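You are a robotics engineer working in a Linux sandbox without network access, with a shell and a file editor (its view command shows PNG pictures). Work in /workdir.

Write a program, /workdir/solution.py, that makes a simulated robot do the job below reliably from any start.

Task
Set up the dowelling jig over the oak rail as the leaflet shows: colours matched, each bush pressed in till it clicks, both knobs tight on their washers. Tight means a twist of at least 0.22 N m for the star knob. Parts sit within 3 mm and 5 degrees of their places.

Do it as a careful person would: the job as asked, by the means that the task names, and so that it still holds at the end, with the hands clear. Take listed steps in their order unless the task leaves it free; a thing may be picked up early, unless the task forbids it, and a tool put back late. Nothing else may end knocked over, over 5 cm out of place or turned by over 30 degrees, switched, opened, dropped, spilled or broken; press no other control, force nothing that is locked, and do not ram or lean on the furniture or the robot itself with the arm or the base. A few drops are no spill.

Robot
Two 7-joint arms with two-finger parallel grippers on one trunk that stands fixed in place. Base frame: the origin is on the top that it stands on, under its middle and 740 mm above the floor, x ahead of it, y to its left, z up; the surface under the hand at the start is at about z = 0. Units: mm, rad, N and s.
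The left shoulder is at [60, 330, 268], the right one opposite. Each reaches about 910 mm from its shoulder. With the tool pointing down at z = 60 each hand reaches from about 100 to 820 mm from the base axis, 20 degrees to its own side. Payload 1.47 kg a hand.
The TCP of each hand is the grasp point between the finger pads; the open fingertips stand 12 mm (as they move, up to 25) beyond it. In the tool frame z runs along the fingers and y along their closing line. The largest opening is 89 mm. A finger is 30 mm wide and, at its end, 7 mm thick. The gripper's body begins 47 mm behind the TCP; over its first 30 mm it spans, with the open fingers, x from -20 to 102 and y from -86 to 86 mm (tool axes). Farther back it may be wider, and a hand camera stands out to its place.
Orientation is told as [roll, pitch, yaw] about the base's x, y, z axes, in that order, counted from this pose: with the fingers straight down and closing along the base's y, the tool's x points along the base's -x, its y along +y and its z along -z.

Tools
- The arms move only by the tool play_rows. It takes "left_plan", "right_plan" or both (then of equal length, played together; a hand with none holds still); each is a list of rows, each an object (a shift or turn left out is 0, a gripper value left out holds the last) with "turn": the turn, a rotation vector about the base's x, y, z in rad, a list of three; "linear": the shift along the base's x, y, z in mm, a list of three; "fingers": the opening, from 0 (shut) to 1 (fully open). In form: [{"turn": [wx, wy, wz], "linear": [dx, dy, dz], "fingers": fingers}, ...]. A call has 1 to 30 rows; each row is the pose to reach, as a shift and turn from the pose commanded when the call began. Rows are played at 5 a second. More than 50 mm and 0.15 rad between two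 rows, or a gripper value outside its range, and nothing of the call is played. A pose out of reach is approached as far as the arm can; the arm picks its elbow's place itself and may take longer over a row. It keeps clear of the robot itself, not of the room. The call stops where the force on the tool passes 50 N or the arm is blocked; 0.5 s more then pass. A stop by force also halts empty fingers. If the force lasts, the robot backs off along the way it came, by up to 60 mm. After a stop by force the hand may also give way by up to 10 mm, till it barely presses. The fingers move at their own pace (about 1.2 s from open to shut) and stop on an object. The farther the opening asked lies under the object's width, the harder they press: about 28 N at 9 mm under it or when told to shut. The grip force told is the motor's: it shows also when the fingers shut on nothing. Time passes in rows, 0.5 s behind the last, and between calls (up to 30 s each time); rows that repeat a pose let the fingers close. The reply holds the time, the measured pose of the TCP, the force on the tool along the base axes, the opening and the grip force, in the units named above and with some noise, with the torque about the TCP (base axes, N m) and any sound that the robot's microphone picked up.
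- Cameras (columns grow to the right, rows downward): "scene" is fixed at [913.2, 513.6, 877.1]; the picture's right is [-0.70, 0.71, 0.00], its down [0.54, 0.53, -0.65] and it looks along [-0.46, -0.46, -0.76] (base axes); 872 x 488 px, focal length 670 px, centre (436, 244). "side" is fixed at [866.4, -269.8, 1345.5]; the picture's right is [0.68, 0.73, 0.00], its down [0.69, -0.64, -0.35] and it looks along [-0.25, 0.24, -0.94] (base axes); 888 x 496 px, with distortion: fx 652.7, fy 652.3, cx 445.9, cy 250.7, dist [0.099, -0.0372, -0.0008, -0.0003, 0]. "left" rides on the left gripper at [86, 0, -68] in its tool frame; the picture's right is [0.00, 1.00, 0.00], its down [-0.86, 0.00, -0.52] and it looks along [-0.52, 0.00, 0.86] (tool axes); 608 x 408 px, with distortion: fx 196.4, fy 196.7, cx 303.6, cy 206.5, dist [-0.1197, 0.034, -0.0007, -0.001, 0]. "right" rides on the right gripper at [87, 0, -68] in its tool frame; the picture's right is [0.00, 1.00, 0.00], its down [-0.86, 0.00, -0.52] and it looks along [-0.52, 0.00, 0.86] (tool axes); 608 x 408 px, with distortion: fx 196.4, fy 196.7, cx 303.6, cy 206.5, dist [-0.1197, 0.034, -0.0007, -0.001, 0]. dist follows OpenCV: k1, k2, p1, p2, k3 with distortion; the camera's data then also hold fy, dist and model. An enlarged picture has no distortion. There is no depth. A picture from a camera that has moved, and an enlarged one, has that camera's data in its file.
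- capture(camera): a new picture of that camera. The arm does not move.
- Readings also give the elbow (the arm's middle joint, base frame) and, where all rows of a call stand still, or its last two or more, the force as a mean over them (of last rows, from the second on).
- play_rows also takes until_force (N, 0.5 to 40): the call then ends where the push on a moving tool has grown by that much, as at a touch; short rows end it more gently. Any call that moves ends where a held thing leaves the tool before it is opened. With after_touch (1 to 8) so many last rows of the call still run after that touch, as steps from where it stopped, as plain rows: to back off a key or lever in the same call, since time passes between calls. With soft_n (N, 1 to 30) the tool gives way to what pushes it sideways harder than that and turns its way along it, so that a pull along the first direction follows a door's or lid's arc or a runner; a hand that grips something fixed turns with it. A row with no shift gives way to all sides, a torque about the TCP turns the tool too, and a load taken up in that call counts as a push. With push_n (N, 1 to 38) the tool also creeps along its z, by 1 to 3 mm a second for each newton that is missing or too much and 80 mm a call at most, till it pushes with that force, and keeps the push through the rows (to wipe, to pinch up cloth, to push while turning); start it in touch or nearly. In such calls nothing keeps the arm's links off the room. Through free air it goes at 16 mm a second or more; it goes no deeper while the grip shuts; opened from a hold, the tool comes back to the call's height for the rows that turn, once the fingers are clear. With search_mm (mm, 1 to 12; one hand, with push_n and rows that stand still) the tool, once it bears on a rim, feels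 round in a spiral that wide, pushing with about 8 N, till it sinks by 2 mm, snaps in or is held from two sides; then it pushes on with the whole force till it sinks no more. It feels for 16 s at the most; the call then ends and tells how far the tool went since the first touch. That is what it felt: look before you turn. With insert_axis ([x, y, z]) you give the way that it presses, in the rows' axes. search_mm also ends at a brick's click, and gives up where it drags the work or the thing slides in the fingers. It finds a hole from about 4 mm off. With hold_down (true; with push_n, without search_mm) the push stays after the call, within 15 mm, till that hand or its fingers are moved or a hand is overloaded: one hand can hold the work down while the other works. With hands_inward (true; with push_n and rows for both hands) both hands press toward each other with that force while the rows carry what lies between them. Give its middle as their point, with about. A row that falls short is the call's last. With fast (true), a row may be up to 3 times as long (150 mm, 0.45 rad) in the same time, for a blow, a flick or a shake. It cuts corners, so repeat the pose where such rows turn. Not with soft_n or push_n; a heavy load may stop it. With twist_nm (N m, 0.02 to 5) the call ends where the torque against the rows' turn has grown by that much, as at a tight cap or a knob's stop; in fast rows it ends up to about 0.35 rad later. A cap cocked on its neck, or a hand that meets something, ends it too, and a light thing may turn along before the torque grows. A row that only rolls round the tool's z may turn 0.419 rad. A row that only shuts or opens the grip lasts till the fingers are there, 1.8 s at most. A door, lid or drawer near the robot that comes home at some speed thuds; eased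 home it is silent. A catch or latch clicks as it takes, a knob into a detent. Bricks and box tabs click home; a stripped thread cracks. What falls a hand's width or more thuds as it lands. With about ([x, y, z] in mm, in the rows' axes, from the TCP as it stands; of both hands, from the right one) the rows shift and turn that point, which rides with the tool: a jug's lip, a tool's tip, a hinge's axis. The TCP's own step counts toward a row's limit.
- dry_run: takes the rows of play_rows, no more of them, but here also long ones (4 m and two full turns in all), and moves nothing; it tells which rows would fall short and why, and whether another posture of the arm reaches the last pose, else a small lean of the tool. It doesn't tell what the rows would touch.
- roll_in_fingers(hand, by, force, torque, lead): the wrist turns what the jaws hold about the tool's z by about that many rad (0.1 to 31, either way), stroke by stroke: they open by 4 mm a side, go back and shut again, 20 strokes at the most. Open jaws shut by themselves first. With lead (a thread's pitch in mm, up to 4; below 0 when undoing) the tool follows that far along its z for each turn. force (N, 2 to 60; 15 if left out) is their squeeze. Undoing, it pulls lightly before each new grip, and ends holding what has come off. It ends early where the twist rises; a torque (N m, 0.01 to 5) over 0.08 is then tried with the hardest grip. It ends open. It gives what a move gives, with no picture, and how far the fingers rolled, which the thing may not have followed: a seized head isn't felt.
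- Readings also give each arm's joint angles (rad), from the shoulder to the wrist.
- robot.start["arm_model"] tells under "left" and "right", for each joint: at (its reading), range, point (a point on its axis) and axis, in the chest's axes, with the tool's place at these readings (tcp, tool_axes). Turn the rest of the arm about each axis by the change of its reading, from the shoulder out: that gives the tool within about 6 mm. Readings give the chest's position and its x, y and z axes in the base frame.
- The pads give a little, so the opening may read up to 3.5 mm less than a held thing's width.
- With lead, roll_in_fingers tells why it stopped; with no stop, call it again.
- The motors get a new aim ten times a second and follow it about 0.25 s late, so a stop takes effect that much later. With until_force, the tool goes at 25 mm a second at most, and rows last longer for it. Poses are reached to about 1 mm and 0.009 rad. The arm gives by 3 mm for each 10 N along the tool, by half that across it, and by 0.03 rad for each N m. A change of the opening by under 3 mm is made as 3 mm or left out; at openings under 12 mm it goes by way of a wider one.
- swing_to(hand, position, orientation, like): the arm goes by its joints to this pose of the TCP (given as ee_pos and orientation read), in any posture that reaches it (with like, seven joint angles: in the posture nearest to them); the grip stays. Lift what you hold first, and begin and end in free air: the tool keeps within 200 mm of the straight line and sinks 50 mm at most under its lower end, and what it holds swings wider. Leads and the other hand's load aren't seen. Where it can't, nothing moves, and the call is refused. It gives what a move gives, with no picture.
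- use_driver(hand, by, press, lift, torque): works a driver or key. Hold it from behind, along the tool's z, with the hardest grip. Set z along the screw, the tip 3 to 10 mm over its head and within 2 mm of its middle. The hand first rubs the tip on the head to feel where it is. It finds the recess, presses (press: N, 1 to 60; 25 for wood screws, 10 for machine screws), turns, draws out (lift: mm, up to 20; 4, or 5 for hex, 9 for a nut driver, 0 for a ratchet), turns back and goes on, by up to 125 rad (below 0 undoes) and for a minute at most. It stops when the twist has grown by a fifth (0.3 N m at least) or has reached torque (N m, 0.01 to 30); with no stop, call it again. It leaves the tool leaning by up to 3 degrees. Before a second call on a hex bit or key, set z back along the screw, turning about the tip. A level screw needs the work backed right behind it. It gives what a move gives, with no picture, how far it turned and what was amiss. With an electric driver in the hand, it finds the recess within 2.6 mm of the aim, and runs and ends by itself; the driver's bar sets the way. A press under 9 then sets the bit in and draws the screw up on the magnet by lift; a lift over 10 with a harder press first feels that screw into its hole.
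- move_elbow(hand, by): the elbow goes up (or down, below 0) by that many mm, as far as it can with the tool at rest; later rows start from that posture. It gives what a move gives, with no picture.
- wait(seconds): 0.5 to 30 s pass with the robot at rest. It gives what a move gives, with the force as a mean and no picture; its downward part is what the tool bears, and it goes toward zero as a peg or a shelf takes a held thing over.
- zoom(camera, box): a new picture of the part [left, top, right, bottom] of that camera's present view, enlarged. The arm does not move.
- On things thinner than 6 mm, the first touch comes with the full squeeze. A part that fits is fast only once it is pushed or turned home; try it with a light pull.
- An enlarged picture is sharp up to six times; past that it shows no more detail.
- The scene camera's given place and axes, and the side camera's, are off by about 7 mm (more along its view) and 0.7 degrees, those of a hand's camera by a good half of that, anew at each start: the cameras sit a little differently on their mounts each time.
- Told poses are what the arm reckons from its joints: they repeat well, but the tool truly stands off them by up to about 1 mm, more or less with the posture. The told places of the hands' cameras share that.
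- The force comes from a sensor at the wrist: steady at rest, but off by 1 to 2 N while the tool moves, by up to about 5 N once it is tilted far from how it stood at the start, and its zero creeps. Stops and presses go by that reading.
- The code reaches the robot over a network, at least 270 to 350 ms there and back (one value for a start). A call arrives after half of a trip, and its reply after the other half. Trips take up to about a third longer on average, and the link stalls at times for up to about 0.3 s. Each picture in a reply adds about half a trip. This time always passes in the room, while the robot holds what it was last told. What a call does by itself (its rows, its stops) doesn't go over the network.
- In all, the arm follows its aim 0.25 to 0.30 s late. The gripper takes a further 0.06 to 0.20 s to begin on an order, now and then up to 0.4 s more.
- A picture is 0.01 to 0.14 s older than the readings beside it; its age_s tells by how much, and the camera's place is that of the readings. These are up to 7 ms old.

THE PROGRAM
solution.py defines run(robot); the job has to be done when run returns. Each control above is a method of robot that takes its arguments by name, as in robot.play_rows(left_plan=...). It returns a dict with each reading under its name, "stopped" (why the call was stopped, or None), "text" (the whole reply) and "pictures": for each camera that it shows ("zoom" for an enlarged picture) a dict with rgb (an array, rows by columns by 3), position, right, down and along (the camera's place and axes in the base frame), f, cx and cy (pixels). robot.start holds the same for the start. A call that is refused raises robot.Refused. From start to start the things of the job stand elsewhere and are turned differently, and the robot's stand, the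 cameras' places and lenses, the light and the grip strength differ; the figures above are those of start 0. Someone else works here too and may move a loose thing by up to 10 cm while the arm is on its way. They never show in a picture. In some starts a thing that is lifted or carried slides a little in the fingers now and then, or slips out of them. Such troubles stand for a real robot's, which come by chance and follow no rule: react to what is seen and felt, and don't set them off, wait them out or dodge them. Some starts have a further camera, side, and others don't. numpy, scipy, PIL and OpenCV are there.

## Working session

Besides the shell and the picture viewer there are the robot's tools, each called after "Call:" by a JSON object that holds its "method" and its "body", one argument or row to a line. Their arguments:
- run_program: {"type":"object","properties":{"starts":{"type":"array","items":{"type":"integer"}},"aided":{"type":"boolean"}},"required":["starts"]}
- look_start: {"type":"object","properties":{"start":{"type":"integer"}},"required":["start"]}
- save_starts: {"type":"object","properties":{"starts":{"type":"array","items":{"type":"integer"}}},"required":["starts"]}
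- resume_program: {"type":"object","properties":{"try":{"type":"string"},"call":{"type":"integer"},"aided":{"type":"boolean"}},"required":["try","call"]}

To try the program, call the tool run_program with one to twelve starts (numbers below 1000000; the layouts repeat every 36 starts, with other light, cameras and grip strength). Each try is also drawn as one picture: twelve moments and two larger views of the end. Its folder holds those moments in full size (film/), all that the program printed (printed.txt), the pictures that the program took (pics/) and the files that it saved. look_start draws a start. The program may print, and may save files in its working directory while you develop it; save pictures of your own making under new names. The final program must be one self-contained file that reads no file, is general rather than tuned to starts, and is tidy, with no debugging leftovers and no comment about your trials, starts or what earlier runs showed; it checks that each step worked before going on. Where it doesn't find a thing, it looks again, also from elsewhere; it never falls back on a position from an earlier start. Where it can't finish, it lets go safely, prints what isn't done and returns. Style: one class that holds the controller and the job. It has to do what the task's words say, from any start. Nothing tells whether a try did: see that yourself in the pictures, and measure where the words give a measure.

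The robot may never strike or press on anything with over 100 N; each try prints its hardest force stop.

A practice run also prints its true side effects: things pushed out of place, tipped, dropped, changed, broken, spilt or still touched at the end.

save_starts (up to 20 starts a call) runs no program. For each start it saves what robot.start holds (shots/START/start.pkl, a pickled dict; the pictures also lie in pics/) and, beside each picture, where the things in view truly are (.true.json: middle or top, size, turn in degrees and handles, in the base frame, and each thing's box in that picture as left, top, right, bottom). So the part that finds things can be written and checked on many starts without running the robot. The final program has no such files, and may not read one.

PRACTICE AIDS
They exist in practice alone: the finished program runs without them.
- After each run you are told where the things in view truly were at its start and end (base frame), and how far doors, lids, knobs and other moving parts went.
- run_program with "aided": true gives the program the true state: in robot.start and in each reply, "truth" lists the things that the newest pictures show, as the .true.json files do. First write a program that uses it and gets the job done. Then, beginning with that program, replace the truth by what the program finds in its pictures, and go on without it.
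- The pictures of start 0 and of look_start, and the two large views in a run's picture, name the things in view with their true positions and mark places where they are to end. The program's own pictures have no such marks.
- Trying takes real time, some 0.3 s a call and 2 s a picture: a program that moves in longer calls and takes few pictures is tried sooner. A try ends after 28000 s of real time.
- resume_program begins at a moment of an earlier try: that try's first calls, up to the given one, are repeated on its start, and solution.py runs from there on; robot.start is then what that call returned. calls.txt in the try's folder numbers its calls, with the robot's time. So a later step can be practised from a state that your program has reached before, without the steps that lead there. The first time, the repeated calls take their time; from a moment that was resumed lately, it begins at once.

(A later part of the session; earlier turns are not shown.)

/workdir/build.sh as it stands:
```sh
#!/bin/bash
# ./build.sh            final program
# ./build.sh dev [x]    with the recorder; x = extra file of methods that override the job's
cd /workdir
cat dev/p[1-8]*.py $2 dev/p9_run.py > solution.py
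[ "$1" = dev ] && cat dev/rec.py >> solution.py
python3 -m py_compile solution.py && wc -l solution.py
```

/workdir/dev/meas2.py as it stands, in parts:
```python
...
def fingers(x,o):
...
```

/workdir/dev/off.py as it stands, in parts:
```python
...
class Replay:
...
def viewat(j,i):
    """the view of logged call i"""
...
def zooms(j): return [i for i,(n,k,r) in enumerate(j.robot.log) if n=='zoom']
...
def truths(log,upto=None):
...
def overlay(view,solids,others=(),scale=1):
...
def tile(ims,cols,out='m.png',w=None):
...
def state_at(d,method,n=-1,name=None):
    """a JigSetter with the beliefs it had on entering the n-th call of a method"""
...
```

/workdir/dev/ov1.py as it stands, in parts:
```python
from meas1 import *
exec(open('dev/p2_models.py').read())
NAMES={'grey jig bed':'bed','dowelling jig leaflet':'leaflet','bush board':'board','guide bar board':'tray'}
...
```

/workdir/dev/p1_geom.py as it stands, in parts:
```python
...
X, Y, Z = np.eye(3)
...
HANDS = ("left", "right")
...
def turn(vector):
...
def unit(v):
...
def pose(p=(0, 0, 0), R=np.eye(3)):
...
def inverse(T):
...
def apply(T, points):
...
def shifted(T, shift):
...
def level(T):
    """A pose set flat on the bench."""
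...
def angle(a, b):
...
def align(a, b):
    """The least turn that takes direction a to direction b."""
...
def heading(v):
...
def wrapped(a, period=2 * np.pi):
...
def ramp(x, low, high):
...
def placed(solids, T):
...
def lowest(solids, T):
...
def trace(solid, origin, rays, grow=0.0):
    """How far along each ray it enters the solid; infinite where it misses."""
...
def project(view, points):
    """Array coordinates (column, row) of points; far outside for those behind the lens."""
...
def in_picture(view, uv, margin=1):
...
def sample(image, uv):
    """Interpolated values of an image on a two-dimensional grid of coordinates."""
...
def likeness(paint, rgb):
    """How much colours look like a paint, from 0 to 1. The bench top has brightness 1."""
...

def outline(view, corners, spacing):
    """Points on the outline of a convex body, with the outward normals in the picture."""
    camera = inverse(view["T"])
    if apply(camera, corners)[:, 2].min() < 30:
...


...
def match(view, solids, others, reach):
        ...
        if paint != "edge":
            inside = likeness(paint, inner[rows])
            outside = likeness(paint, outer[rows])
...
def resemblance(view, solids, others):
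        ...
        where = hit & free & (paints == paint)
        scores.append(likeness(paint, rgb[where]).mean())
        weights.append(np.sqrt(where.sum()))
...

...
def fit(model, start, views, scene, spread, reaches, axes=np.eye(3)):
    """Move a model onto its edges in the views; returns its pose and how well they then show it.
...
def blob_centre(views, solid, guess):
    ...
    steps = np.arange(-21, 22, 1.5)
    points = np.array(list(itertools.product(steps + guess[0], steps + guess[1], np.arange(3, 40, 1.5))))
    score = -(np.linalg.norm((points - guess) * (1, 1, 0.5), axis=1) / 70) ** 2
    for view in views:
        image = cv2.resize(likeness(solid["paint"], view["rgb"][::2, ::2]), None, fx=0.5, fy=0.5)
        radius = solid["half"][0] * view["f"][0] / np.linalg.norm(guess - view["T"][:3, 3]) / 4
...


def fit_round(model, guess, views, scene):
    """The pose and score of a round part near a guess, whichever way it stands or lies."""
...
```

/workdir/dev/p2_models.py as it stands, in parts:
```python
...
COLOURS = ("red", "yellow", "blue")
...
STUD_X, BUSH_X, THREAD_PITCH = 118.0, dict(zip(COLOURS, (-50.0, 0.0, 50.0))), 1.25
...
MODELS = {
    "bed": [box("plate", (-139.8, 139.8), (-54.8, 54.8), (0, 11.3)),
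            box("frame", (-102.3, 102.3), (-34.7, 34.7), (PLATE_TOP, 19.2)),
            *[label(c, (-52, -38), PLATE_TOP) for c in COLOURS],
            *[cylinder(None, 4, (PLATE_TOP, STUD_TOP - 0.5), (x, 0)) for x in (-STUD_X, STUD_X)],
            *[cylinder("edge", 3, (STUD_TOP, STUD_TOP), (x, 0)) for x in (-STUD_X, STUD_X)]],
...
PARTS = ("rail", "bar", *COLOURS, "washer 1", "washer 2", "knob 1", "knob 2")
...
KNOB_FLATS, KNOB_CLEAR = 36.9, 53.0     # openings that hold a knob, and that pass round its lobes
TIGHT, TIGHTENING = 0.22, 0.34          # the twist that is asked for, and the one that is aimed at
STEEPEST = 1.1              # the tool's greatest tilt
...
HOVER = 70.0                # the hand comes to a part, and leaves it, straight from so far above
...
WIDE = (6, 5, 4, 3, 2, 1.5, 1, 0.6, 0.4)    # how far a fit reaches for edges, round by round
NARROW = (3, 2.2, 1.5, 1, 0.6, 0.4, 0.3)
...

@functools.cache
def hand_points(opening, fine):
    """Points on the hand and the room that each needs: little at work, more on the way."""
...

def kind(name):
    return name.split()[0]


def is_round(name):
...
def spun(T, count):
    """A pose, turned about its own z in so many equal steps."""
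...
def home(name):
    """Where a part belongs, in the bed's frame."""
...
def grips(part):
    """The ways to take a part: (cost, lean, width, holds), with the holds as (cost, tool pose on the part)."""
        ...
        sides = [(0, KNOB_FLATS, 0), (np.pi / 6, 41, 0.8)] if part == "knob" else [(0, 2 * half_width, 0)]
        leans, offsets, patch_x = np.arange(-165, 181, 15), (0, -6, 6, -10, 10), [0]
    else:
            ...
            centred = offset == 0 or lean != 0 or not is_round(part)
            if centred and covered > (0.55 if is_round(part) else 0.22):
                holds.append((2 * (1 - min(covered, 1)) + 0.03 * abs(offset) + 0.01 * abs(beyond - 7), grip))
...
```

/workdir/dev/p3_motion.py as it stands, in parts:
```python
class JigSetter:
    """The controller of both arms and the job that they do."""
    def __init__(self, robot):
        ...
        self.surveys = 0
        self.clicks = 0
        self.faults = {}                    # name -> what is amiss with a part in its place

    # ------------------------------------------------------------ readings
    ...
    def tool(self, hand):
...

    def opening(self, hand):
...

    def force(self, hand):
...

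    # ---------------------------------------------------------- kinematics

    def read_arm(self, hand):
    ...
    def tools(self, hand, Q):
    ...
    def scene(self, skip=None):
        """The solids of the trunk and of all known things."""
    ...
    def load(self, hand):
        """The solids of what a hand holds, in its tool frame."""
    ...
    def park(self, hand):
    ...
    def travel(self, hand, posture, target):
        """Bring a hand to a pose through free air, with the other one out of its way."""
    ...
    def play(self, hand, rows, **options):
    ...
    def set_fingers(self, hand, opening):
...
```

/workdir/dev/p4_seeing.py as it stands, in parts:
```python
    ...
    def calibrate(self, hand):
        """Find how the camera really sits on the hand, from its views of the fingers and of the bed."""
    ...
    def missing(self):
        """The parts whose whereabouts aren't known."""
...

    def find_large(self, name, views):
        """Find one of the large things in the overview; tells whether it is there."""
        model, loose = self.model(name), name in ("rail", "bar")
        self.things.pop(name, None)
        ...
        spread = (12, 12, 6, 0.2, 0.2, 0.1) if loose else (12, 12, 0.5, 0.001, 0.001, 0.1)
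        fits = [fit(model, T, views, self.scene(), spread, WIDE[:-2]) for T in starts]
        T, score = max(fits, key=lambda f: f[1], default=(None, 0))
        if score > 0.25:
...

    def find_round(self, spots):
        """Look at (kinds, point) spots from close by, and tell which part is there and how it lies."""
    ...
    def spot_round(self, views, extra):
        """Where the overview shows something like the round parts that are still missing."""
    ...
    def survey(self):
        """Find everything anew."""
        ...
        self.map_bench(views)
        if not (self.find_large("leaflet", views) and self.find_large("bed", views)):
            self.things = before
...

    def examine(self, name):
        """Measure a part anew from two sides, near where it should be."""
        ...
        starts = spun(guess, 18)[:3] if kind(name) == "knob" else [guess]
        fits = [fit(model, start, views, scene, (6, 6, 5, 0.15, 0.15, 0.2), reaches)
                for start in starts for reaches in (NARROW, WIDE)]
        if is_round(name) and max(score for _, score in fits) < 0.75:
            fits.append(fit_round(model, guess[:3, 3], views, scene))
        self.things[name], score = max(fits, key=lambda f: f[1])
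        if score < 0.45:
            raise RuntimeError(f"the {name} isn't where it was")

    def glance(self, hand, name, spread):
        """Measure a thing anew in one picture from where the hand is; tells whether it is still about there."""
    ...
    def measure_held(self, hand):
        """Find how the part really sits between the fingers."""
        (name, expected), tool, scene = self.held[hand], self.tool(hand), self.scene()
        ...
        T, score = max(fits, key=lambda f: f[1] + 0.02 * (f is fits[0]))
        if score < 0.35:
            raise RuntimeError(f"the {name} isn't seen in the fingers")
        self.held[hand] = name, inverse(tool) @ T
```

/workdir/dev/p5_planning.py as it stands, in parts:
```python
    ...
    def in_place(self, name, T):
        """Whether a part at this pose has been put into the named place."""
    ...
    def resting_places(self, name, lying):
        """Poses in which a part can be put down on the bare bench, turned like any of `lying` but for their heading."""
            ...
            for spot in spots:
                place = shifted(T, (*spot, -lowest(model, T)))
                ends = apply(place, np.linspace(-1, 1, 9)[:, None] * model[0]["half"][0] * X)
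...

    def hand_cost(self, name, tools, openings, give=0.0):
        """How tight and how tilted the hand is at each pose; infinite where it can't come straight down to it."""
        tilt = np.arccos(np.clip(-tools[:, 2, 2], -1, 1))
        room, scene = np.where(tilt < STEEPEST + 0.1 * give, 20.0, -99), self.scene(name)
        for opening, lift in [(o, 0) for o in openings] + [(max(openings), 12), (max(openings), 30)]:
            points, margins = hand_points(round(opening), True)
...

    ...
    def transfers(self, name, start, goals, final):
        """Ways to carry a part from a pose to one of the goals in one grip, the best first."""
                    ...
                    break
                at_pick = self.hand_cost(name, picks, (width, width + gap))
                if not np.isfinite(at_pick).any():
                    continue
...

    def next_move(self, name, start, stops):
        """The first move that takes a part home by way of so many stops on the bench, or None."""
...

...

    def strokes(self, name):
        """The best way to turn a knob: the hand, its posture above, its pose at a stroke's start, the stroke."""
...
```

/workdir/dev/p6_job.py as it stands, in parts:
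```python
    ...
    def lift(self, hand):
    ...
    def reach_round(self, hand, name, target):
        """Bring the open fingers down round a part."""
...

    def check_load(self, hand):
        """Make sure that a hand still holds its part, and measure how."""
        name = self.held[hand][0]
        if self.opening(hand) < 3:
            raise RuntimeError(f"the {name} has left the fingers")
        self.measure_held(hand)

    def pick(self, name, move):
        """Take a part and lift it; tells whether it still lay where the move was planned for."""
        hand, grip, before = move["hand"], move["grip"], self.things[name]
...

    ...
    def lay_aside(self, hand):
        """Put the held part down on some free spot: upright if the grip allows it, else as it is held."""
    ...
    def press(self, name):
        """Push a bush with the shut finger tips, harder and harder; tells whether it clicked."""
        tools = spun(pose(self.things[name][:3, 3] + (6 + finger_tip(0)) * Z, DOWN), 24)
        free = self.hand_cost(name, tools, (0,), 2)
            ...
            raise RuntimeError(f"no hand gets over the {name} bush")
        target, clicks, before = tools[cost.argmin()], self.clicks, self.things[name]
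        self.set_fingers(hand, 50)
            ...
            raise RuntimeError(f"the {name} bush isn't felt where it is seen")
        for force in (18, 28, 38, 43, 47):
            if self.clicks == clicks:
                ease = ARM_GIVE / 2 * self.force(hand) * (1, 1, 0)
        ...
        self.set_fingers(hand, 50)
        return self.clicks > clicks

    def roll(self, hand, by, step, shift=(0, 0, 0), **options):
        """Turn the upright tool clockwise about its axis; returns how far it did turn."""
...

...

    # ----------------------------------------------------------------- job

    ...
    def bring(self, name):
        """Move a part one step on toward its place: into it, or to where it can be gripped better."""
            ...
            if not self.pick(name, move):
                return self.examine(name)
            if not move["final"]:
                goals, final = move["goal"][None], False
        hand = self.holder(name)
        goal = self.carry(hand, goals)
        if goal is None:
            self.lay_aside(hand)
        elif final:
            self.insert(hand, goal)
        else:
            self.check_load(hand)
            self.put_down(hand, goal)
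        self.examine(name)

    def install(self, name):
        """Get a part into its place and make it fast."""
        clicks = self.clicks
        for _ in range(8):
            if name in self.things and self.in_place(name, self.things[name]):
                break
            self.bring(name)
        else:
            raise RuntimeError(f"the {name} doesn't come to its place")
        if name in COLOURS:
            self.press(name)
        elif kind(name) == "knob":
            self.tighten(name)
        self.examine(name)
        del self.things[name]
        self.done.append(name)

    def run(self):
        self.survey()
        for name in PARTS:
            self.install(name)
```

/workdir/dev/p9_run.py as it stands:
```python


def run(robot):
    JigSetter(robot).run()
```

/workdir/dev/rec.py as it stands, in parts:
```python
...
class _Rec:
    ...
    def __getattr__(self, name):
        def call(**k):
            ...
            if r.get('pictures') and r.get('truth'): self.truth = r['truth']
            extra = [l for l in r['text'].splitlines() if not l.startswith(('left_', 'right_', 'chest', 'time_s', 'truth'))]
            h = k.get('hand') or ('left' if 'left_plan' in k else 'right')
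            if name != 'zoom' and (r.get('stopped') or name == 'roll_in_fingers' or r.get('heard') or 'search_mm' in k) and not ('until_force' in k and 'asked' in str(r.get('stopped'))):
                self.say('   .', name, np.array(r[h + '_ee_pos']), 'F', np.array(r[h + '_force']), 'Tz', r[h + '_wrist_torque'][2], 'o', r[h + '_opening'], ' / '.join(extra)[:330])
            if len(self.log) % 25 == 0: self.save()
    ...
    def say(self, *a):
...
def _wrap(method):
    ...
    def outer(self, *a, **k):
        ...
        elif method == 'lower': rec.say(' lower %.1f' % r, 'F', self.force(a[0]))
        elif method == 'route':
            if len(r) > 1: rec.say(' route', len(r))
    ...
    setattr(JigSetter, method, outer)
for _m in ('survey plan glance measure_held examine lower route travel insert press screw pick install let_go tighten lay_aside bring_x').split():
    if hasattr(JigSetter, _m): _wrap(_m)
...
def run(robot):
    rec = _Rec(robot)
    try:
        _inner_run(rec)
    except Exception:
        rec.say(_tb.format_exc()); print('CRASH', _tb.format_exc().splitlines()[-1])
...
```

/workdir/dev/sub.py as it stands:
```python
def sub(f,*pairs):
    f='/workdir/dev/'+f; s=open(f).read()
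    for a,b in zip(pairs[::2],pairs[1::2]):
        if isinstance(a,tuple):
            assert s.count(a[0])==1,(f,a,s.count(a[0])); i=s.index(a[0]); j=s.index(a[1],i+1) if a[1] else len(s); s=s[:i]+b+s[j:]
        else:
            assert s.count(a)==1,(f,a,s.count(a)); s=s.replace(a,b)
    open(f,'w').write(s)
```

```bash
cd /workdir; python3 - <<'E'
exec(open('dev/sub.py').read())
sub('p6_job.py',
('    def roll(self, hand, by, step, shift','    # ----------------------------------------------------------------- job'),
'''    def roll(self, hand, by, step, sink=0.0, **options):
        """Turn the upright tool clockwise about its axis, by at most `step` a row."""
        count = int(np.ceil(abs(by) / step))
        self.play(hand, [{"turn": [0, 0, -by * s], "linear": [0, 0, -sink * s]}
                         for s in np.arange(1, count + 1) / count], **options)

    def wind(self, hand, stroke):
        """Grip a knob, turn it by one stroke and let go; tells whether it then holds against the twist."""
        zero, tight = self.twist(hand), False
        self.set_fingers(hand, 0)
        gripped = -5 < self.opening(hand) - KNOB_FLATS < 7
        if gripped:
            self.roll(hand, stroke, 0.11, THREAD_PITCH * stroke / (2 * np.pi), twist_nm=TIGHTENING)
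            for _ in range(8 if self.state["stopped"] else 0):
                self.play(hand, [{"turn": [0, 0, -0.012]}] * 2)
                tight = self.twist(hand) - zero > TIGHTENING
                if tight:
                    break
        strained = np.linalg.norm(self.force(hand)) > 18
        self.set_fingers(hand, KNOB_CLEAR)
        if not gripped or (strained and not tight):
            raise RuntimeError("the fingers aren't on the knob's middle")
        return tight

    def tighten(self, name):
        """Screw a knob down stroke by stroke till it is tight."""
        hand, posture, start, stroke = self.strokes(name)
        before = self.things[name]
        self.set_fingers(hand, KNOB_CLEAR)
        self.travel(hand, posture, shifted(start, HOVER * Z))
        if not self.glance(hand, name, (3, 3, 1, 0.02, 0.02, 0.1)):
            raise RuntimeError(f"the {name} isn't where it was")
        self.reach_round(hand, name, shifted(start, self.things[name][:3, 3] - before[:3, 3]))
        for _ in range(round(60 / stroke)):
            if self.wind(hand, stroke):
                self.things[name][2, 3] = home(name)[2, 3]
                return self.lift(hand)
            turned = stroke / 2 + wrapped(heading(start[:3, 0]) - heading(self.tool(hand)[:3, 0]) - stroke / 2)
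            self.roll(hand, -turned, 0.14)
        raise RuntimeError(f"the {name} turns and doesn't come tight")

''',
('    def check_load(self, hand):','    def pick('),
'''    def check_load(self, hand):
        """Make sure that a hand still holds its part, and measure how."""
        name = self.held[hand][0]
        if self.opening(hand) < 3:
            raise RuntimeError(f"the {name} has left the fingers")
        if not self.measure_held(hand):
            raise RuntimeError(f"the {name} isn't seen in the fingers")

''',
('''        self.examine(name)

    def install(self, name):''',None),
'''        self.examine(name)
        if final and not self.in_place(name, self.things[name]):
            self.examine("bed")

    def claim(self, name):
        """Of two parts that are alike, give a name to the one that is in the named place, or to any that is known."""
        for twin in [other for other in self.things if other != name and kind(other) == kind(name)]:
            if name in self.missing() or self.in_place(name, self.things[twin]):
                swap = {name: twin, twin: name}
                self.things = {swap.get(other, other): T for other, T in self.things.items()}
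        if name in self.missing():
            raise RuntimeError(f"the {name} isn't found")

    def install(self, name):
        """Get a part into its place and make it fast; one that is there already is tried once more."""
        if name in self.done:
            self.done.remove(name)
            self.things[name] = self.things["bed"] @ home(name)
            self.examine(name)
        for moves in itertools.count():
            self.claim(name)
            if name in self.things and self.in_place(name, self.things[name]):
                break
            if moves == 8:
                raise RuntimeError(f"the {name} doesn't come to its place")
            self.bring(name)
        if name in COLOURS and not (self.press(name) or self.press(name)):
            self.faults.append(f"the {name} bush wasn't heard to click")
        if kind(name) == "knob":
            self.tighten(name)
        if name in COLOURS or kind(name) == "knob":
            self.examine(name)
            off = apply(inverse(self.things["bed"] @ home(name)), self.things[name][:3, 3])
            if off[2] > 3 or not self.in_place(name, self.things[name]):
                raise RuntimeError(f"the {name} doesn't sit right")
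        del self.things[name]
        self.done.append(name)

    def back_off(self):
        """Get the hands clear of the bench, and note where a part may lie that has left them."""
        for hand in HANDS:
            if self.held[hand]:
                self.set_fingers(hand, 0)
            if self.held[hand] and self.opening(hand) < 3:
                (name, in_hand), self.held[hand] = self.held[hand], None
                T = self.tool(hand) @ in_hand
                fall = min(T[2, 3], *(trace(s, T[:3, 3], -Z[None], 6)[0] for s in self.scene()))
                self.things[name] = shifted(T, -max(fall - 6, 0) * Z)
            if self.tool(hand)[2, 3] < 200:
                self.lift(hand)

    def persist(self, name):
        """Install a part; after a setback get clear, find everything anew and go on. Tells whether it worked."""
        self.clicks = 0
        for attempt in range(7):
            try:
                if attempt or not self.things:
                    self.back_off()
                    self.survey()
                    for hand in HANDS:
                        if self.held[hand] and not self.measure_held(hand):
                            self.lay_aside(hand)
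                self.install(name)
                return True
            except RuntimeError as setback:
                print(f"Setback: {setback}.")
        return False

    def withdraw(self):
        """Put down what is still held and take the hands clear."""
        self.back_off()
        for hand in sorted(HANDS, key=lambda hand: hand != self.active):
            try:
                if self.held[hand]:
                    self.lay_aside(hand)
                self.park(hand)
            except RuntimeError as setback:
                print(f"Setback: {setback}.")

    def run(self):
        """Follow the leaflet. Drawing the second knob down shifts the bar, so the first is tried again."""
        for name in (*PARTS, "knob 1"):
            if not self.persist(name):
                break
        self.withdraw()
        self.faults += [f"the {name} isn't fixed in its place" for name in PARTS if name not in self.done]
        print("Not done: " + "; ".join(self.faults) + "." if self.faults else "The jig is set up.")
''',
'''        """Push a bush with the shut finger tips, harder and harder; tells whether it clicked."""
''','''        """Push a bush with the shut finger tips, harder and harder; tells whether it has clicked."""
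''',
"target, clicks, before = tools[cost.argmin()], self.clicks, self.things[name]","target, before = tools[cost.argmin()], self.things[name]",
"        for force in (18, 28, 38, 43, 47):\n            if self.clicks == clicks:","        clicks = self.clicks\n        for force in (18, 28, 38, 43, 47):\n            if self.clicks == clicks:",
"        return self.clicks > clicks","        return self.clicks > 0",
)
sub('p3_motion.py',
'''        self.clicks = 0
        self.faults = {}                    # name -> what is amiss with a part in its place
''','''        self.clicks = 0                     # heard since the work on the present part began
        self.faults = []
''',
'''    # ---------------------------------------------------------- kinematics
''','''    def twist(self, hand):
        """The torque that resists a clockwise turn of the upright tool."""
        return float(self.state[f"{hand}_wrist_torque"][2])

    # ---------------------------------------------------------- kinematics
''')
sub('p4_seeing.py',
'"""Find how the part really sits between the fingers."""','"""Find how the part really sits between the fingers; tells whether it is seen there."""',
'''        if score < 0.35:
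            raise RuntimeError(f"the {name} isn't seen in the fingers")
        self.held[hand] = name, inverse(tool) @ T
''','''        if score > 0.35:
            self.held[hand] = name, inverse(tool) @ T
        return score > 0.35
''',
'''        fits = [fit(model, start, views, scene, (6, 6, 5, 0.15, 0.15, 0.2), reaches)
                for start in starts for reaches in (NARROW, WIDE)]
''','''        spread = (6, 6, 0.6, 0.002, 0.002, 0.1) if name == "bed" else (6, 6, 5, 0.15, 0.15, 0.2)
        fits = [fit(model, start, views, scene, spread, reaches) for start in starts for reaches in (NARROW, WIDE)]
''',
'''        self.things[name], score = max(fits, key=lambda f: f[1])
        if score < 0.45:
            raise RuntimeError(f"the {name} isn't where it was")
''','''        T, score = max(fits, key=lambda f: f[1])
        if score < 0.45:
            raise RuntimeError(f"the {name} isn't where it was")
        self.things[name] = level(T) if name == "bed" else T
''',
'''    def find_large(self, name, views):
        """Find one of the large things in the overview; tells whether it is there."""
''','''    def find_large(self, name, views, guesses=()):
        """Find one of the large things in the overview; tells whether it is there."""
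''',
"for T in starts]\n        T, score = max(fits, key=lambda f: f[1], default","for T in [*starts, *guesses]]\n        T, score = max(fits, key=lambda f: f[1], default",
('        if not (self.find_large("leaflet", views) and','    def examine('),
'''        if not all(self.find_large(name, views) for name in ("leaflet", "bed")):
            self.things = before
            raise RuntimeError("the bed or the leaflet isn't found")
        for hand in sorted(set(HANDS) - self.calibrated, key=lambda hand: hand != self.active):
            self.calibrate(hand)
        for view in views:
            view["doubt"] = 0.8
        guesses = {name: [T] for name, T in before.items()}
        for name in self.missing()[:bool(before)]:
            guesses.setdefault(name, []).append(self.things["bed"] @ home(name))
        guesses["leaflet"] = [self.things["leaflet"]]
        for name in ("leaflet", "board", "rail", "bar", "tray"):
            if name not in PARTS or name in self.missing():
                self.find_large(name, views, guesses.get(name, ()))
        self.things.setdefault("leaflet", guesses["leaflet"][0])
        self.find_round(self.spot_round(views, 0))
        self.find_round(self.spot_round(views, 2) + [([kind(name)], T[:3, 3]) for name in self.missing()
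                                                     if is_round(name) for T in guesses.get(name, ())])

''')
sub('p1_geom.py',
'''    points = np.array(list(itertools.product(steps + guess[0], steps + guess[1], np.arange(3, 40, 1.5))))
''','''    heights = np.arange(max(3, guess[2] - 27), max(40, guess[2] + 15), 1.5)
    points = np.array(list(itertools.product(steps + guess[0], steps + guess[1], heights)))
''')
E
cat > /tmp/t1.py <<'E'
exec(open('/workdir/dev/off.py').read())
j=state_at('runs/015_start10','plan')
name='yellow'; start=j.things[name]
t=time.time()
goals=j.resting_places(name,[turn(np.pi/2*Y)@turn(s*Z) for s in (0,np.pi)])
print(len(goals),np.unique(goals[:,:3,3].round(),axis=0))
starts=spun(start @ pose(R=turn(heading(start[2, :2]) * Z)), 24)
for cost,lean,width,holds in grips(name):
    g=holds[0][1]; 
    p=(starts@g)[:,2,2].min(); q=(goals@g)[:,2,2].min()
    if max(p,q)>-np.cos(STEEPEST): continue
    print('lean %.0f'%np.degrees(np.arctan2(g[0,2],-g[2,2])),'tilts %.0f %.0f'%(np.degrees(np.arccos(-p)),np.degrees(np.arccos(-q))))
    for hc,g in holds:
        a=np.isfinite(j.hand_cost(name,starts@g,(width,width+13))).sum(); b=np.isfinite(j.hand_cost(name,goals@g,(width,width+7))).sum()
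        print('  ',inverse(g)[:3,3].round(1)[[0,2]],a,b,end=';')
    print()
print(time.time()-t)
E
python3 /tmp/t1.py
```

```text
216 [[ 304.   24.   13.]
 [ 376.   36.   13.]
 [ 488. -348.   13.]
 [ 512.  480.   13.]
 [ 516.  552.   13.]
 [ 528. -288.   13.]
 [ 536. -204.   13.]
 [ 572. -344.   13.]
 [ 576.  512.   13.]]
lean 150 tilts 28 60
   [-0.  17.5] 0 0;   [-0.  14.5] 0 0;   [-0. 19.] 0 0;   [ 6.  17.5] 0 0;   [-6.  17.5] 0 0;   [ 6.  14.5] 0 0;   [-6.  14.5] 0 0;   [ 6. 19.] 0 0;   [-6. 19.] 0 0;   [10.  17.5] 0 0;   [-10.   17.5] 0 0;   [10.  14.5] 0 0;   [-10.   14.5] 0 0;   [-0.  20.3] 0 0;   [10. 19.] 0 0;   [-10.  19.] 0 0;   [ 6.  20.3] 0 0;   [-6.  20.3] 0 0;   [-0.  21.5] 0 0;   [10.  20.3] 0 0;   [-10.   20.3] 0 0;   [ 6.  21.5] 0 0;   [-6.  21.5] 0 0;   [-0.  22.9] 0 0;   [10.  21.5] 0 0;   [-10.   21.5] 1 0;   [ 6.  22.9] 0 0;   [-6.  22.9] 0 0;   [10.  22.9] 0 0;   [-10.   22.9] 24 0;
lean -150 tilts 28 60
   [ 0.  17.5] 0 0;   [ 0.  14.5] 0 0;   [ 0. 19.] 0 0;   [ 6.  17.5] 0 0;   [-6.  17.5] 0 88;   [ 6.  14.5] 0 0;   [-6.  14.5] 0 0;   [ 6. 19.] 0 0;   [-6. 19.] 0 88;   [10.  17.5] 0 0;   [-10.   17.5] 0 89;   [10.  14.5] 0 0;   [-10.   14.5] 0 89;   [ 0.  20.3] 0 0;   [10. 19.] 0 0;   [-10.  19.] 0 90;   [ 6.  20.3] 0 0;   [-6.  20.3] 0 88;   [ 0.  21.5] 0 0;   [10.  20.3] 0 0;   [-10.   20.3] 0 90;   [ 6.  21.5] 0 0;   [-6.  21.5] 0 88;   [ 0.  22.9] 0 0;   [10.  21.5] 1 0;   [-10.   21.5] 0 89;   [ 6.  22.9] 0 0;   [-6.  22.9] 0 88;   [10.  22.9] 24 0;   [-10.   22.9] 0 89;
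lean 135 tilts 43 45
   [ 0.  17.5] 0 0;   [-0. 19.] 0 0;   [-0.  14.5] 0 0;   [ 6.  17.5] 0 79;   [-6.  17.5] 0 0;   [ 0.  20.3] 0 0;   [ 6. 19.] 0 79;   [-6. 19.] 0 0;   [ 6.  14.5] 0 0;   [-6.  14.5] 0 0;   [ 6.  20.3] 0 80;   [-6.  20.3] 0 0;   [10.  17.5] 0 82;   [-10.   17.5] 0 0;   [10. 19.] 0 83;   [-10.  19.] 0 0;   [10.  14.5] 0 81;   [-10.   14.5] 0 0;   [ 0.  21.5] 0 0;   [-10.   20.3] 0 0;   [10.  20.3] 0 83;   [ 6.  21.5] 0 81;   [-6.  21.5] 0 0;   [-10.   21.5] 0 0;   [-0.  22.9] 0 0;   [10.  21.5] 0 85;   [ 6.  22.9] 0 80;   [-6.  22.9] 0 0;   [-10.   22.9] 11 0;   [10.  22.9] 0 87;
lean -135 tilts 43 45
   [-0.  17.5] 0 0;   [ 0. 19.] 0 0;   [ 0.  14.5] 0 0;   [ 6.  17.5] 0 0;   [-6.  17.5] 0 100;   [-0.  20.3] 0 0;   [ 6. 19.] 0 0;   [-6. 19.] 0 99;   [ 6.  14.5] 0 0;   [-6.  14.5] 0 0;   [ 6.  20.3] 0 0;   [-6.  20.3] 0 99;   [10.  17.5] 0 0;   [-10.   17.5] 0 100;   [10. 19.] 0 0;   [-10.  19.] 0 100;   [10.  14.5] 0 0;   [-10.   14.5] 0 101;   [-0.  21.5] 0 0;   [10.  20.3] 0 0;   [-10.   20.3] 0 100;   [ 6.  21.5] 0 0;   [-6.  21.5] 0 98;   [10.  21.5] 0 0;   [ 0.  22.9] 0 0;   [-10.   21.5] 0 100;   [ 6.  22.9] 0 0;   [-6.  22.9] 0 98;   [10.  22.9] 7 0;   [-10.   22.9] 0 100;
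lean 120 tilts 58 30
   [-0.  17.5] 0 0;   [ 0. 19.] 0 0;   [ 0.  20.3] 0 95;   [ 0.  14.5] 0 0;   [ 6.  17.5] 0 96;   [-6.  17.5] 0 0;   [ 6. 19.] 0 96;   [-6. 19.] 0 0;   [ 6.  20.3] 0 96;   [-6.  20.3] 0 0;   [ 6.  14.5] 0 0;   [-6.  14.5] 0 0;   [ 0.  21.5] 0 95;   [ 6.  21.5] 0 101;   [-6.  21.5] 0 0;   [10.  17.5] 0 98;   [-10.   17.5] 0 0;   [10. 19.] 0 103;   [-10.  19.] 0 0;   [10.  20.3] 0 103;   [-10.   20.3] 0 0;   [10.  14.5] 0 98;   [-10.   14.5] 0 0;   [-10.   21.5] 0 0;   [ 0.  22.9] 0 95;   [10.  21.5] 0 103;   [ 6.  22.9] 0 101;   [-6.  22.9] 0 0;   [-10.   22.9] 1 0;   [10.  22.9] 0 103;
lean -120 tilts 58 30
   [ 0.  17.5] 0 0;   [-0. 19.] 0 0;   [-0.  20.3] 0 105;   [-0.  14.5] 0 0;   [ 6.  17.5] 0 0;   [-6.  17.5] 0 108;   [ 6. 19.] 0 0;   [-6. 19.] 0 108;   [ 6.  20.3] 0 0;   [-6.  20.3] 0 108;   [ 6.  14.5] 0 0;   [-6.  14.5] 0 0;   [-0.  21.5] 0 105;   [ 6.  21.5] 0 0;   [-6.  21.5] 0 108;   [10.  17.5] 0 0;   [-10.   17.5] 0 108;   [10. 19.] 0 0;   [-10.  19.] 0 108;   [10.  20.3] 0 0;   [-10.   20.3] 0 108;   [10.  14.5] 0 0;   [-10.   14.5] 0 108;   [10.  21.5] 0 0;   [-0.  22.9] 0 105;   [-10.   21.5] 0 108;   [ 6.  22.9] 0 0;   [-6.  22.9] 0 108;   [10.  22.9] 0 0;   [-10.   22.9] 0 108;
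9.886589527130127
```

```bash
cd /workdir; python3 - <<'E'
import json,glob
for s in range(26):
    fs=glob.glob(f'shots/{s}/**/*.true.json',recursive=True)
    seen=[]
    for f in fs:
        d=json.load(open(f)); d=d if isinstance(d,list) else d.get('things',d)
        for t in d:
            if not any(t['name']==u['name'] and t['centre']==u['centre'] for u in seen): seen.append(t)
    print(s,' '.join('%s(%.0f,%.0f,%.0f t%.0f)'%(t['name'].replace(' drill bush','').split()[-1],*t['centre'],t.get('tilt') or 0) for t in seen if (t.get('tilt') or 0)>4 or 'bed' in t['name']))
E
```

```text
0 bed(464,61,33 t0) bar(764,-73,20 t23)
1 bed(424,-274,33 t0) bar(344,-8,12 t18) red(538,-478,12 t90) blue(723,-455,12 t90)
2 bed(477,50,33 t0)
3 bed(367,-238,33 t0) bar(235,107,12 t6) yellow(598,-507,21 t8)
4 bed(261,-99,33 t0) bar(369,299,12 t19) knob(358,-391,18 t90)
5 
6 bed(402,-296,33 t0) rail(191,-134,19 t5) bar(212,90,19 t24) blue(505,-455,11 t68)
7 bed(559,31,33 t0) rail(850,-90,17 t13) red(235,102,14 t98)
8 bed(402,-241,33 t0) yellow(588,-530,12 t90) blue(687,-485,11 t68) knob(777,-441,15 t180)
9 bed(289,-165,33 t0) yellow(608,-478,12 t180)
10 bed(263,176,33 t0) yellow(249,-311,12 t180)
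11 bed(364,-271,33 t0) bar(194,148,12 t9) yellow(469,-377,21 t9) knob(738,-432,15 t180)
12 bed(313,-134,33 t0) bar(191,144,10 t13)
13 bed(412,-296,33 t0) blue(701,-439,12 t180)
14 bed(221,-11,33 t0) red(167,-201,12 t180) yellow(217,-377,11 t70) blue(346,-381,11 t68)
15 bed(272,173,33 t0) yellow(215,-256,21 t9)
16 bed(253,-106,33 t0) bar(377,309,12 t18) yellow(222,-415,12 t180)
17 bed(392,-277,33 t0) knob(557,-565,15 t180)
18 bed(231,211,33 t0) yellow(141,-123,12 t90)
19 bed(291,-193,33 t0) knob(661,-432,15 t180)
20 bed(311,-167,33 t0) yellow(535,-445,21 t8)
21 bed(274,181,33 t0) yellow(187,-191,12 t90) blue(195,-106,12 t90)
22 bed(366,-223,33 t0) yellow(464,-443,12 t180) blue(529,-476,12 t90)
23 bed(355,-245,33 t0) yellow(494,-425,12 t70) blue(420,-354,11 t68)
24 bed(330,-160,33 t0) red(473,-438,12 t180) yellow(613,-429,12 t90)
25 bed(217,102,33 t0) bar(370,435,18 t8)
```

```bash
cd /workdir; cat > /tmp/t2.py <<'E'
exec(open('/workdir/dev/off.py').read())
j=state_at('runs/015_start10','plan',0)
tr=truths(j.robot.log)
print([ (n,t['centre'],t.get('tilt')) for n,t in tr if n=='washer'])
T=j.things['washer 2']; ims=[]; vs=[]
for i in zooms(j):
    if i>j.snap['i']: break
    k=j.robot.log[i][1]
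    if k['box'][2]-k['box'][0]>200: continue
    v=viewat(j,i); uv=project(v,T[:3,3]); sz=np.array(v['rgb'].shape[1::-1])
    if np.abs(uv/sz-.5).max()<.1:
        print(i); vs.append(v); ims.append(overlay(v,placed(MODELS['washer'],T)))
tile(ims,2,w=500)
sc=j.scene('washer 2')
for R in (T[:3,:3],np.eye(3)):
  for z in (12,15,18):
    F,s=fit(MODELS['washer'],pose((*T[:2,3],z),R),vs[:2],sc,(6,6,6,.4,.4,.4),(4,3,2,1.2,1,.7,.5,.4)); print(F[:3,3],np.degrees(angle(F[:3,2],Z)).round(),round(s,2))
E
python3 /tmp/t2.py
```

```text
[('washer', [302.0, -126.0, 20.0], 0), ('washer', [299.0, -216.0, 20.0], 0)]
30
52
58
[ 301.09 -126.05   12.65] 23.0 0.26
[ 301.4  -129.24   17.35] 26.0 0.33
[ 301.72 -129.49   17.08] 29.0 0.32
[ 298.68 -132.03    9.68] 8.0 0.24
[ 301.83 -126.38   16.61] 6.0 0.31
[ 301.72 -128.71   20.94] 1.0 0.42
```

View /workdir/m.png

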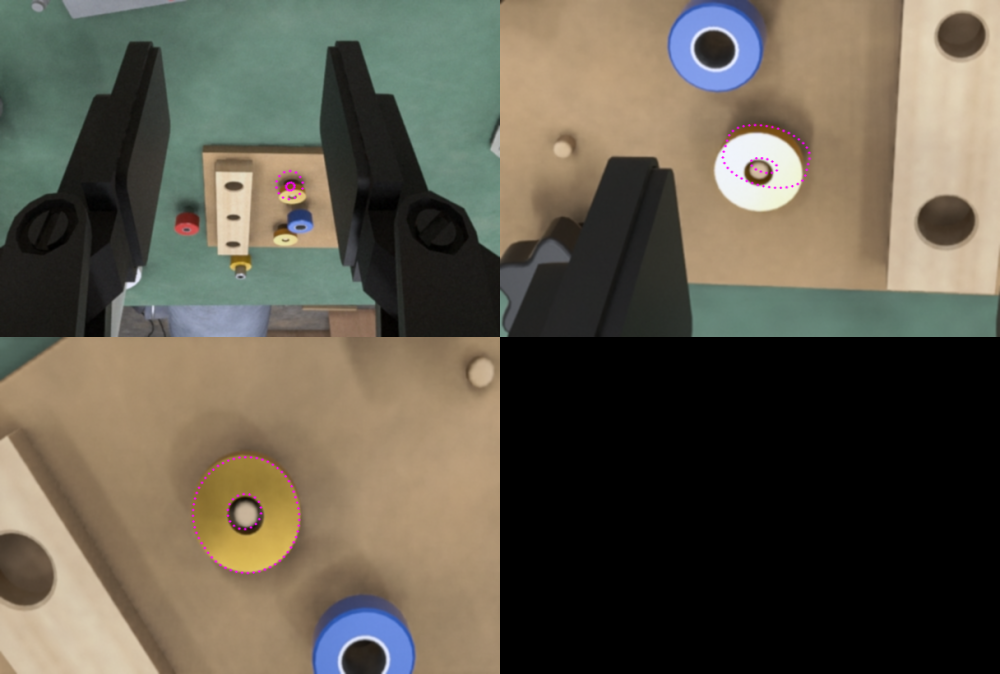

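```bash
cd /workdir; cat > /tmp/t3.py <<'E'
exec(open('/workdir/dev/off.py').read())
for d in ('015_start10','015_start12','015_start15','015_start3','008_start0','008_start23','008_start4','008_start7','008_start8'):
    try: j=state_at('runs/'+d,'plan',0)
    except Exception as e: 
        j=JigSetter(Replay('runs/'+d)); j.things={}
    tr=truths(j.robot.log,70); out={}
    for i in zooms(j):
        if i>75: break
        v=viewat(j,i)
        for n,t in tr:
            if n in('washer','bar') and not (n=='bar' and (t.get('tilt') or 0)>30):
                c=np.array(t['centre'])+((8,0,3) if n=='washer' else turn(np.radians(t['yaw'])*Z)@(85,0,6))
                uv=project(v,c)
                if in_picture(v,uv,5):
                    rgb=sample(v['rgb'],uv[None,None])[0,0]; raw=rgb/j.lens[v['hand']]['gain']
                    out.setdefault(n,[]).append((raw.min(),raw,rgb))
    print(d,'sat',(255*j.lens['left']['gain']),(255*j.lens['right']['gain']))
    for n,l in out.items():
        l.sort(key=lambda x:-x[0]); print('   ',n,len(l),' '.join('%s'%x[1].round().astype(int) for x in l[:3]))
E
python3 /tmp/t3.py
```

```text
015_start10 sat [2.05 2.11 2.28] [1.85 1.86 2.  ]
    washer 23 [240 237 222] [229 226 212] [243 242 166]
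    bar 13 [229 227 225] [229 228 224] [217 216 211]
015_start12 sat [2.31 2.34 2.35] [1.8  1.85 1.85]
    bar 9 [171 172 175] [159 159 163] [157 158 161]
    washer 20 [248 209 103] [245 205 100] [237 198  96]
015_start15 sat [1.96 1.96 2.09] [2.05 2.14 2.3 ]
    washer 24 [244 238 175] [195 195 155] [243 224 145]
    bar 13 [252 254 254] [229 234 231] [227 232 229]
015_start3 sat [1.87 1.83 1.87] [1.98 2.01 2.09]
    bar 3 [165 170 174] [164 165 164] [145 145 144]
    washer 27 [244 235 145] [237 226 142] [190 163 122]
008_start0 sat [1.78 1.83 1.96] [1.75 1.83 2.  ]
    washer 29 [250 245 165] [244 236 159] [183 173 115]
    bar 4 [233 228 217] [179 175 165] [136 136 127]
008_start23 sat [2.28 2.38 2.59] [2.07 2.14 2.35]
    bar 7 [215 214 203] [203 202 193] [194 192 186]
    washer 25 [187 154 110] [181 150 106] [173 141  96]
008_start4 sat [2.13 2.16 2.15] [2.18 2.12 2.05]
    bar 10 [190 191 197] [159 166 178] [143 149 159]
    washer 29 [240 226 146] [152 133 112] [232 196 108]
008_start7 sat [1.91 1.96 1.96] [1.51 1.56 1.52]
    washer 20 [238 236 177] [231 229 173] [225 223 167]
    bar 14 [251 253 255] [247 249 255] [202 202 205]
008_start8 sat [1.77 1.88 1.9 ] [1.87 1.85 1.81]
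    bar 8 [244 254 254] [222 231 242] [219 228 239]
    washer 23 [254 254 154] [185 170 146] [241 229 137]
```

```bash
cd /workdir; python3 - <<'E'
exec(open('dev/sub.py').read())
sub('p1_geom.py',
'def outline(view, corners, spacing):','''def filling(paint, rgb):
    """The likeness of colours within an outline, where glare may have bleached brass to white."""
    white = 0.6 * ramp(rgb.min(-1), 1.4, 1.65) if paint == "brass" else 0
    return np.maximum(likeness(paint, rgb), white)


def outline(view, corners, spacing):''',
'inside = likeness(paint, inner[rows])','inside = filling(paint, inner[rows])',
'scores.append(likeness(paint, rgb[where]).mean())','scores.append(filling(paint, rgb[where]).mean())',
'image = cv2.resize(likeness(solid["paint"], view["rgb"][::2, ::2])','image = cv2.resize(filling(solid["paint"], view["rgb"][::2, ::2])')
sub('p2_models.py',
'(0, -6, 6, -10, 10), [0]','(0, -3, 3, -6, 6, -10, 10), [0]',
'covered > (0.55 if is_round(part) else 0.22)','covered > (0.42 if is_round(part) else 0.22)',
'def kind(name):','''def headroom(tools, opening):
    """The room that the hand has over the bench at each pose."""
    points, margins = hand_points(round(opening), True)
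    return (tools[:, 2, :3] @ points.T + tools[:, 2, 3:] - margins).min(1)


def kind(name):''')
sub('p5_planning.py',
'place = shifted(T, (*spot, -lowest(model, T)))','place = shifted(T, (*spot, (1 if R[2, 2] > 0.99 else 3) - lowest(model, T)))',
'''        room, scene = np.where(tilt < STEEPEST + 0.1 * give, 20.0, -99), self.scene(name)
''','''        room, scene = np.where(tilt < STEEPEST + 0.1 * give, headroom(tools, openings[0]), -99), self.scene(name)
''',
'''                    break
                at_pick =''','''                    break
                if min(headroom(picks, width).max(), headroom(places, width).max()) < 0:
                    continue
                at_pick =''',
('    def next_move(self','    def strokes('),
'''    def lay_downs(self, name, start, tilt):
        """Ways to carry a part to the bare bench and leave it there with the given tilt."""
        spins = (0, np.pi, -np.pi / 6, 5 * np.pi / 6)[:(4 if kind(name) == "knob" else 2) if tilt else 1]
        goals = self.resting_places(name, [turn(tilt * Y) @ turn(spin * Z) for spin in spins])
        return self.transfers(name, start, goals, False) if len(goals) else []

    def plan(self, name):
        """A part's next move: home if one grip takes it there, else to the bench, as far upright as it gets.

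        One that stands on its head is tipped so far that it falls on its side.
        """
        start, homes = self.things[name], self.homes(name)
        for option in self.transfers(name, start, homes, True):
            return option
        now, fallback = angle(start[:3, 2], Z), []
        tilts = [t for t in np.radians((90, 105, 120)) if t < now - 0.6] + [now] * (now > 0.6)
        for tilt in [0, *tilts] if is_round(name) else [0]:
            options, tried = self.lay_downs(name, start, tilt), []
            fallback += [o for o in options if np.linalg.norm(o["goal"][:2, 3] - start[:2, 3]) > 40][:1]
            for option in options:
                goal = option["goal"]
                if len(tried) < 6 and all(np.linalg.norm(goal[:2, 3] - other[:2, 3]) > 1
                                          or angle(goal[:3, 2], other[:3, 2]) > 0.9 for other in tried):
                    tried.append(goal)
                    if tilt == 0 and self.transfers(name, goal, homes, True):
                        return option
                    if 0 < tilt < 2.2 and self.lay_downs(name, toppled(name, goal), 0):
                        return option
        if not fallback:
            raise RuntimeError(f"no grip on the {name} is found")
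        return fallback[0]

''')
sub('p2_models.py','@functools.cache\ndef grips(part):','''def toppled(name, T):
    """How a round part lies on the bench once it has fallen on its side."""
    R = align(T[:3, 2], unit(T[:3, 2] * (1, 1, 0))) @ T[:3, :3]
    if kind(name) == "knob":
        R = R @ turn(wrapped(heading(R[2, :2]) - np.pi / 6, np.pi / 3) * Z)
    return pose((*T[:2, 3], -lowest(MODELS[kind(name)], pose(R=R))), R)


@functools.cache
def grips(part):''')
E
python3 /tmp/t2.py | tail -6
cat > /tmp/t1.py <<'E'
exec(open('/workdir/dev/off.py').read())
def show(name,r,t):
    print(name,r['hand'],'home' if r['final'] else (r['goal'][:3,3].round(),round(np.degrees(angle(r['goal'][:3,2],Z)))),'c%.1f'%r['cost'],inverse(r['grip'])[:3,3].round(1),r['width'],r['gap'],'tilts %.0f %.0f'%tuple(np.degrees(np.arcsin((r[n]@r['grip'])[2,0])) for n in('part','goal')),'cpu %.1f'%(time.time()-t))
def chain(j,name):
    for _ in range(5):
        t=time.time()
        try: r=j.plan(name)
        except RuntimeError as e: print(name,e,'cpu %.1f'%(time.time()-t)); return
        show(name,r,t); j.active=r['hand']
        if r['final']: return
        g=r['goal']; tl=angle(g[:3,2],Z)
        j.things[name]=toppled(name,g) if 0.5<tl<2.2 else shifted(g,-lowest(MODELS[kind(name)],g)*Z)
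if __name__=='__main__':
    j=state_at('runs/015_start10','plan')
    chain(j,'yellow')
    del j.things['yellow']; j.done.append('yellow')
    j.things['knob 1']=pose((248,-314,6.2),turn(np.pi*X)); chain(j,'knob 1')
E
python3 /tmp/t1.py
```

```text
[ 302.74 -123.31   13.74] 13.0 0.52
[ 302.05 -126.66   19.26] 21.0 0.53
[ 302.04 -126.64   19.47] 20.0 0.54
[ 302.56 -123.69   12.41] 2.0 0.53
[ 302.13 -126.35   16.59] 5.0 0.58
[ 301.68 -128.61   20.87] 1.0 0.68
yellow left (array([304.,  24.,  17.]), 105) c4.3 [-10.    0.   22.9] 25.6 13 tilts 47 -30 cpu 2.7
yellow left (array([304.,  24.,  18.]), 0) c4.3 [-3.   0.  20.3] 25.6 13 tilts 45 -45 cpu 4.4
yellow left home c1.4 [ 0.  0. 19.] 25.6 13 tilts 0 0 cpu 3.1
knob 1 left (array([304.,  24.,  24.]), 90) c4.7 [-10.    0.   22.3] 36.9 13 tilts 45 -45 cpu 3.1
knob 1 left home c3.7 [ 0.   0.  16.5] 41 13 tilts 45 -45 cpu 0.4
```

```bash
cd /workdir; python3 - <<'E'
exec(open('dev/sub.py').read())
sub('rec.py',"'survey plan glance measure_held examine lower route travel insert press screw pick install let_go tighten lay_aside bring_x'","'survey plan glance measure_held examine lower route travel insert press pick install tighten lay_aside put_down wind back_off'",
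"        elif method == 'route':","        elif method == 'wind':\n            if r or len(rec.log) - i0 > 3: rec.say(' wind', r, self.tool(a[0])[:3, 3], 'calls', len(rec.log) - i0, [(x[2][a[0] + '_wrist_torque'][2]) for x in rec.log[i0 + 1:-1]], rec.log[-2][2][a[0] + '_force'])\n        elif method == 'route':",
"    rec = _Rec(robot)\n","    rec = _Rec(robot)\n    import builtins\n    globals()['print'] = lambda *a, **k: builtins.print(*a, **k) if k else (builtins.print(*a), rec.say('PRINT', *a))\n",
"if name != 'zoom' and (r.get('stopped') or","if name != 'zoom' and 'twist_nm' not in k and (r.get('stopped') or",
"not ('until_force' in k and 'asked' in str(r.get('stopped')))","not ('until_force' in k and 'asked' in str(r.get('stopped')) and not r.get('heard'))",
"extra = [l for l in r['text'].splitlines() if not l.startswith(('left_', 'right_', 'chest', 'time_s', 'truth'))]","extra = [l for l in r['text'].splitlines() if not l.startswith(('left_', 'right_', 'chest', 'time_s', 'truth')) and 'joints allow' not in l and 'went since' not in l]",
"' / '.join(extra)[:330]","' / '.join(extra)[:130]")
E
cat > /tmp/t4.py <<'E'
exec(open('/workdir/dev/off.py').read())
j=state_at('runs/015_start10','plan',0)
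vs=[viewat(j,i) for i in (52,58)]
for k in ('washer','yellow'):
  F,s=fit_round(MODELS[k],np.array([300,-128,16.]),vs,j.scene('washer 2')); print(F[:3,3],np.degrees(angle(F[:3,2],Z)).round(),round(s,2))
E
python3 /tmp/t4.py; ./build.sh dev
```

```text
[ 301.62 -126.74   17.99] 3.0 0.81
[ 300.5  -127.84   15.24] 56.0 0.12
1806 solution.py
```

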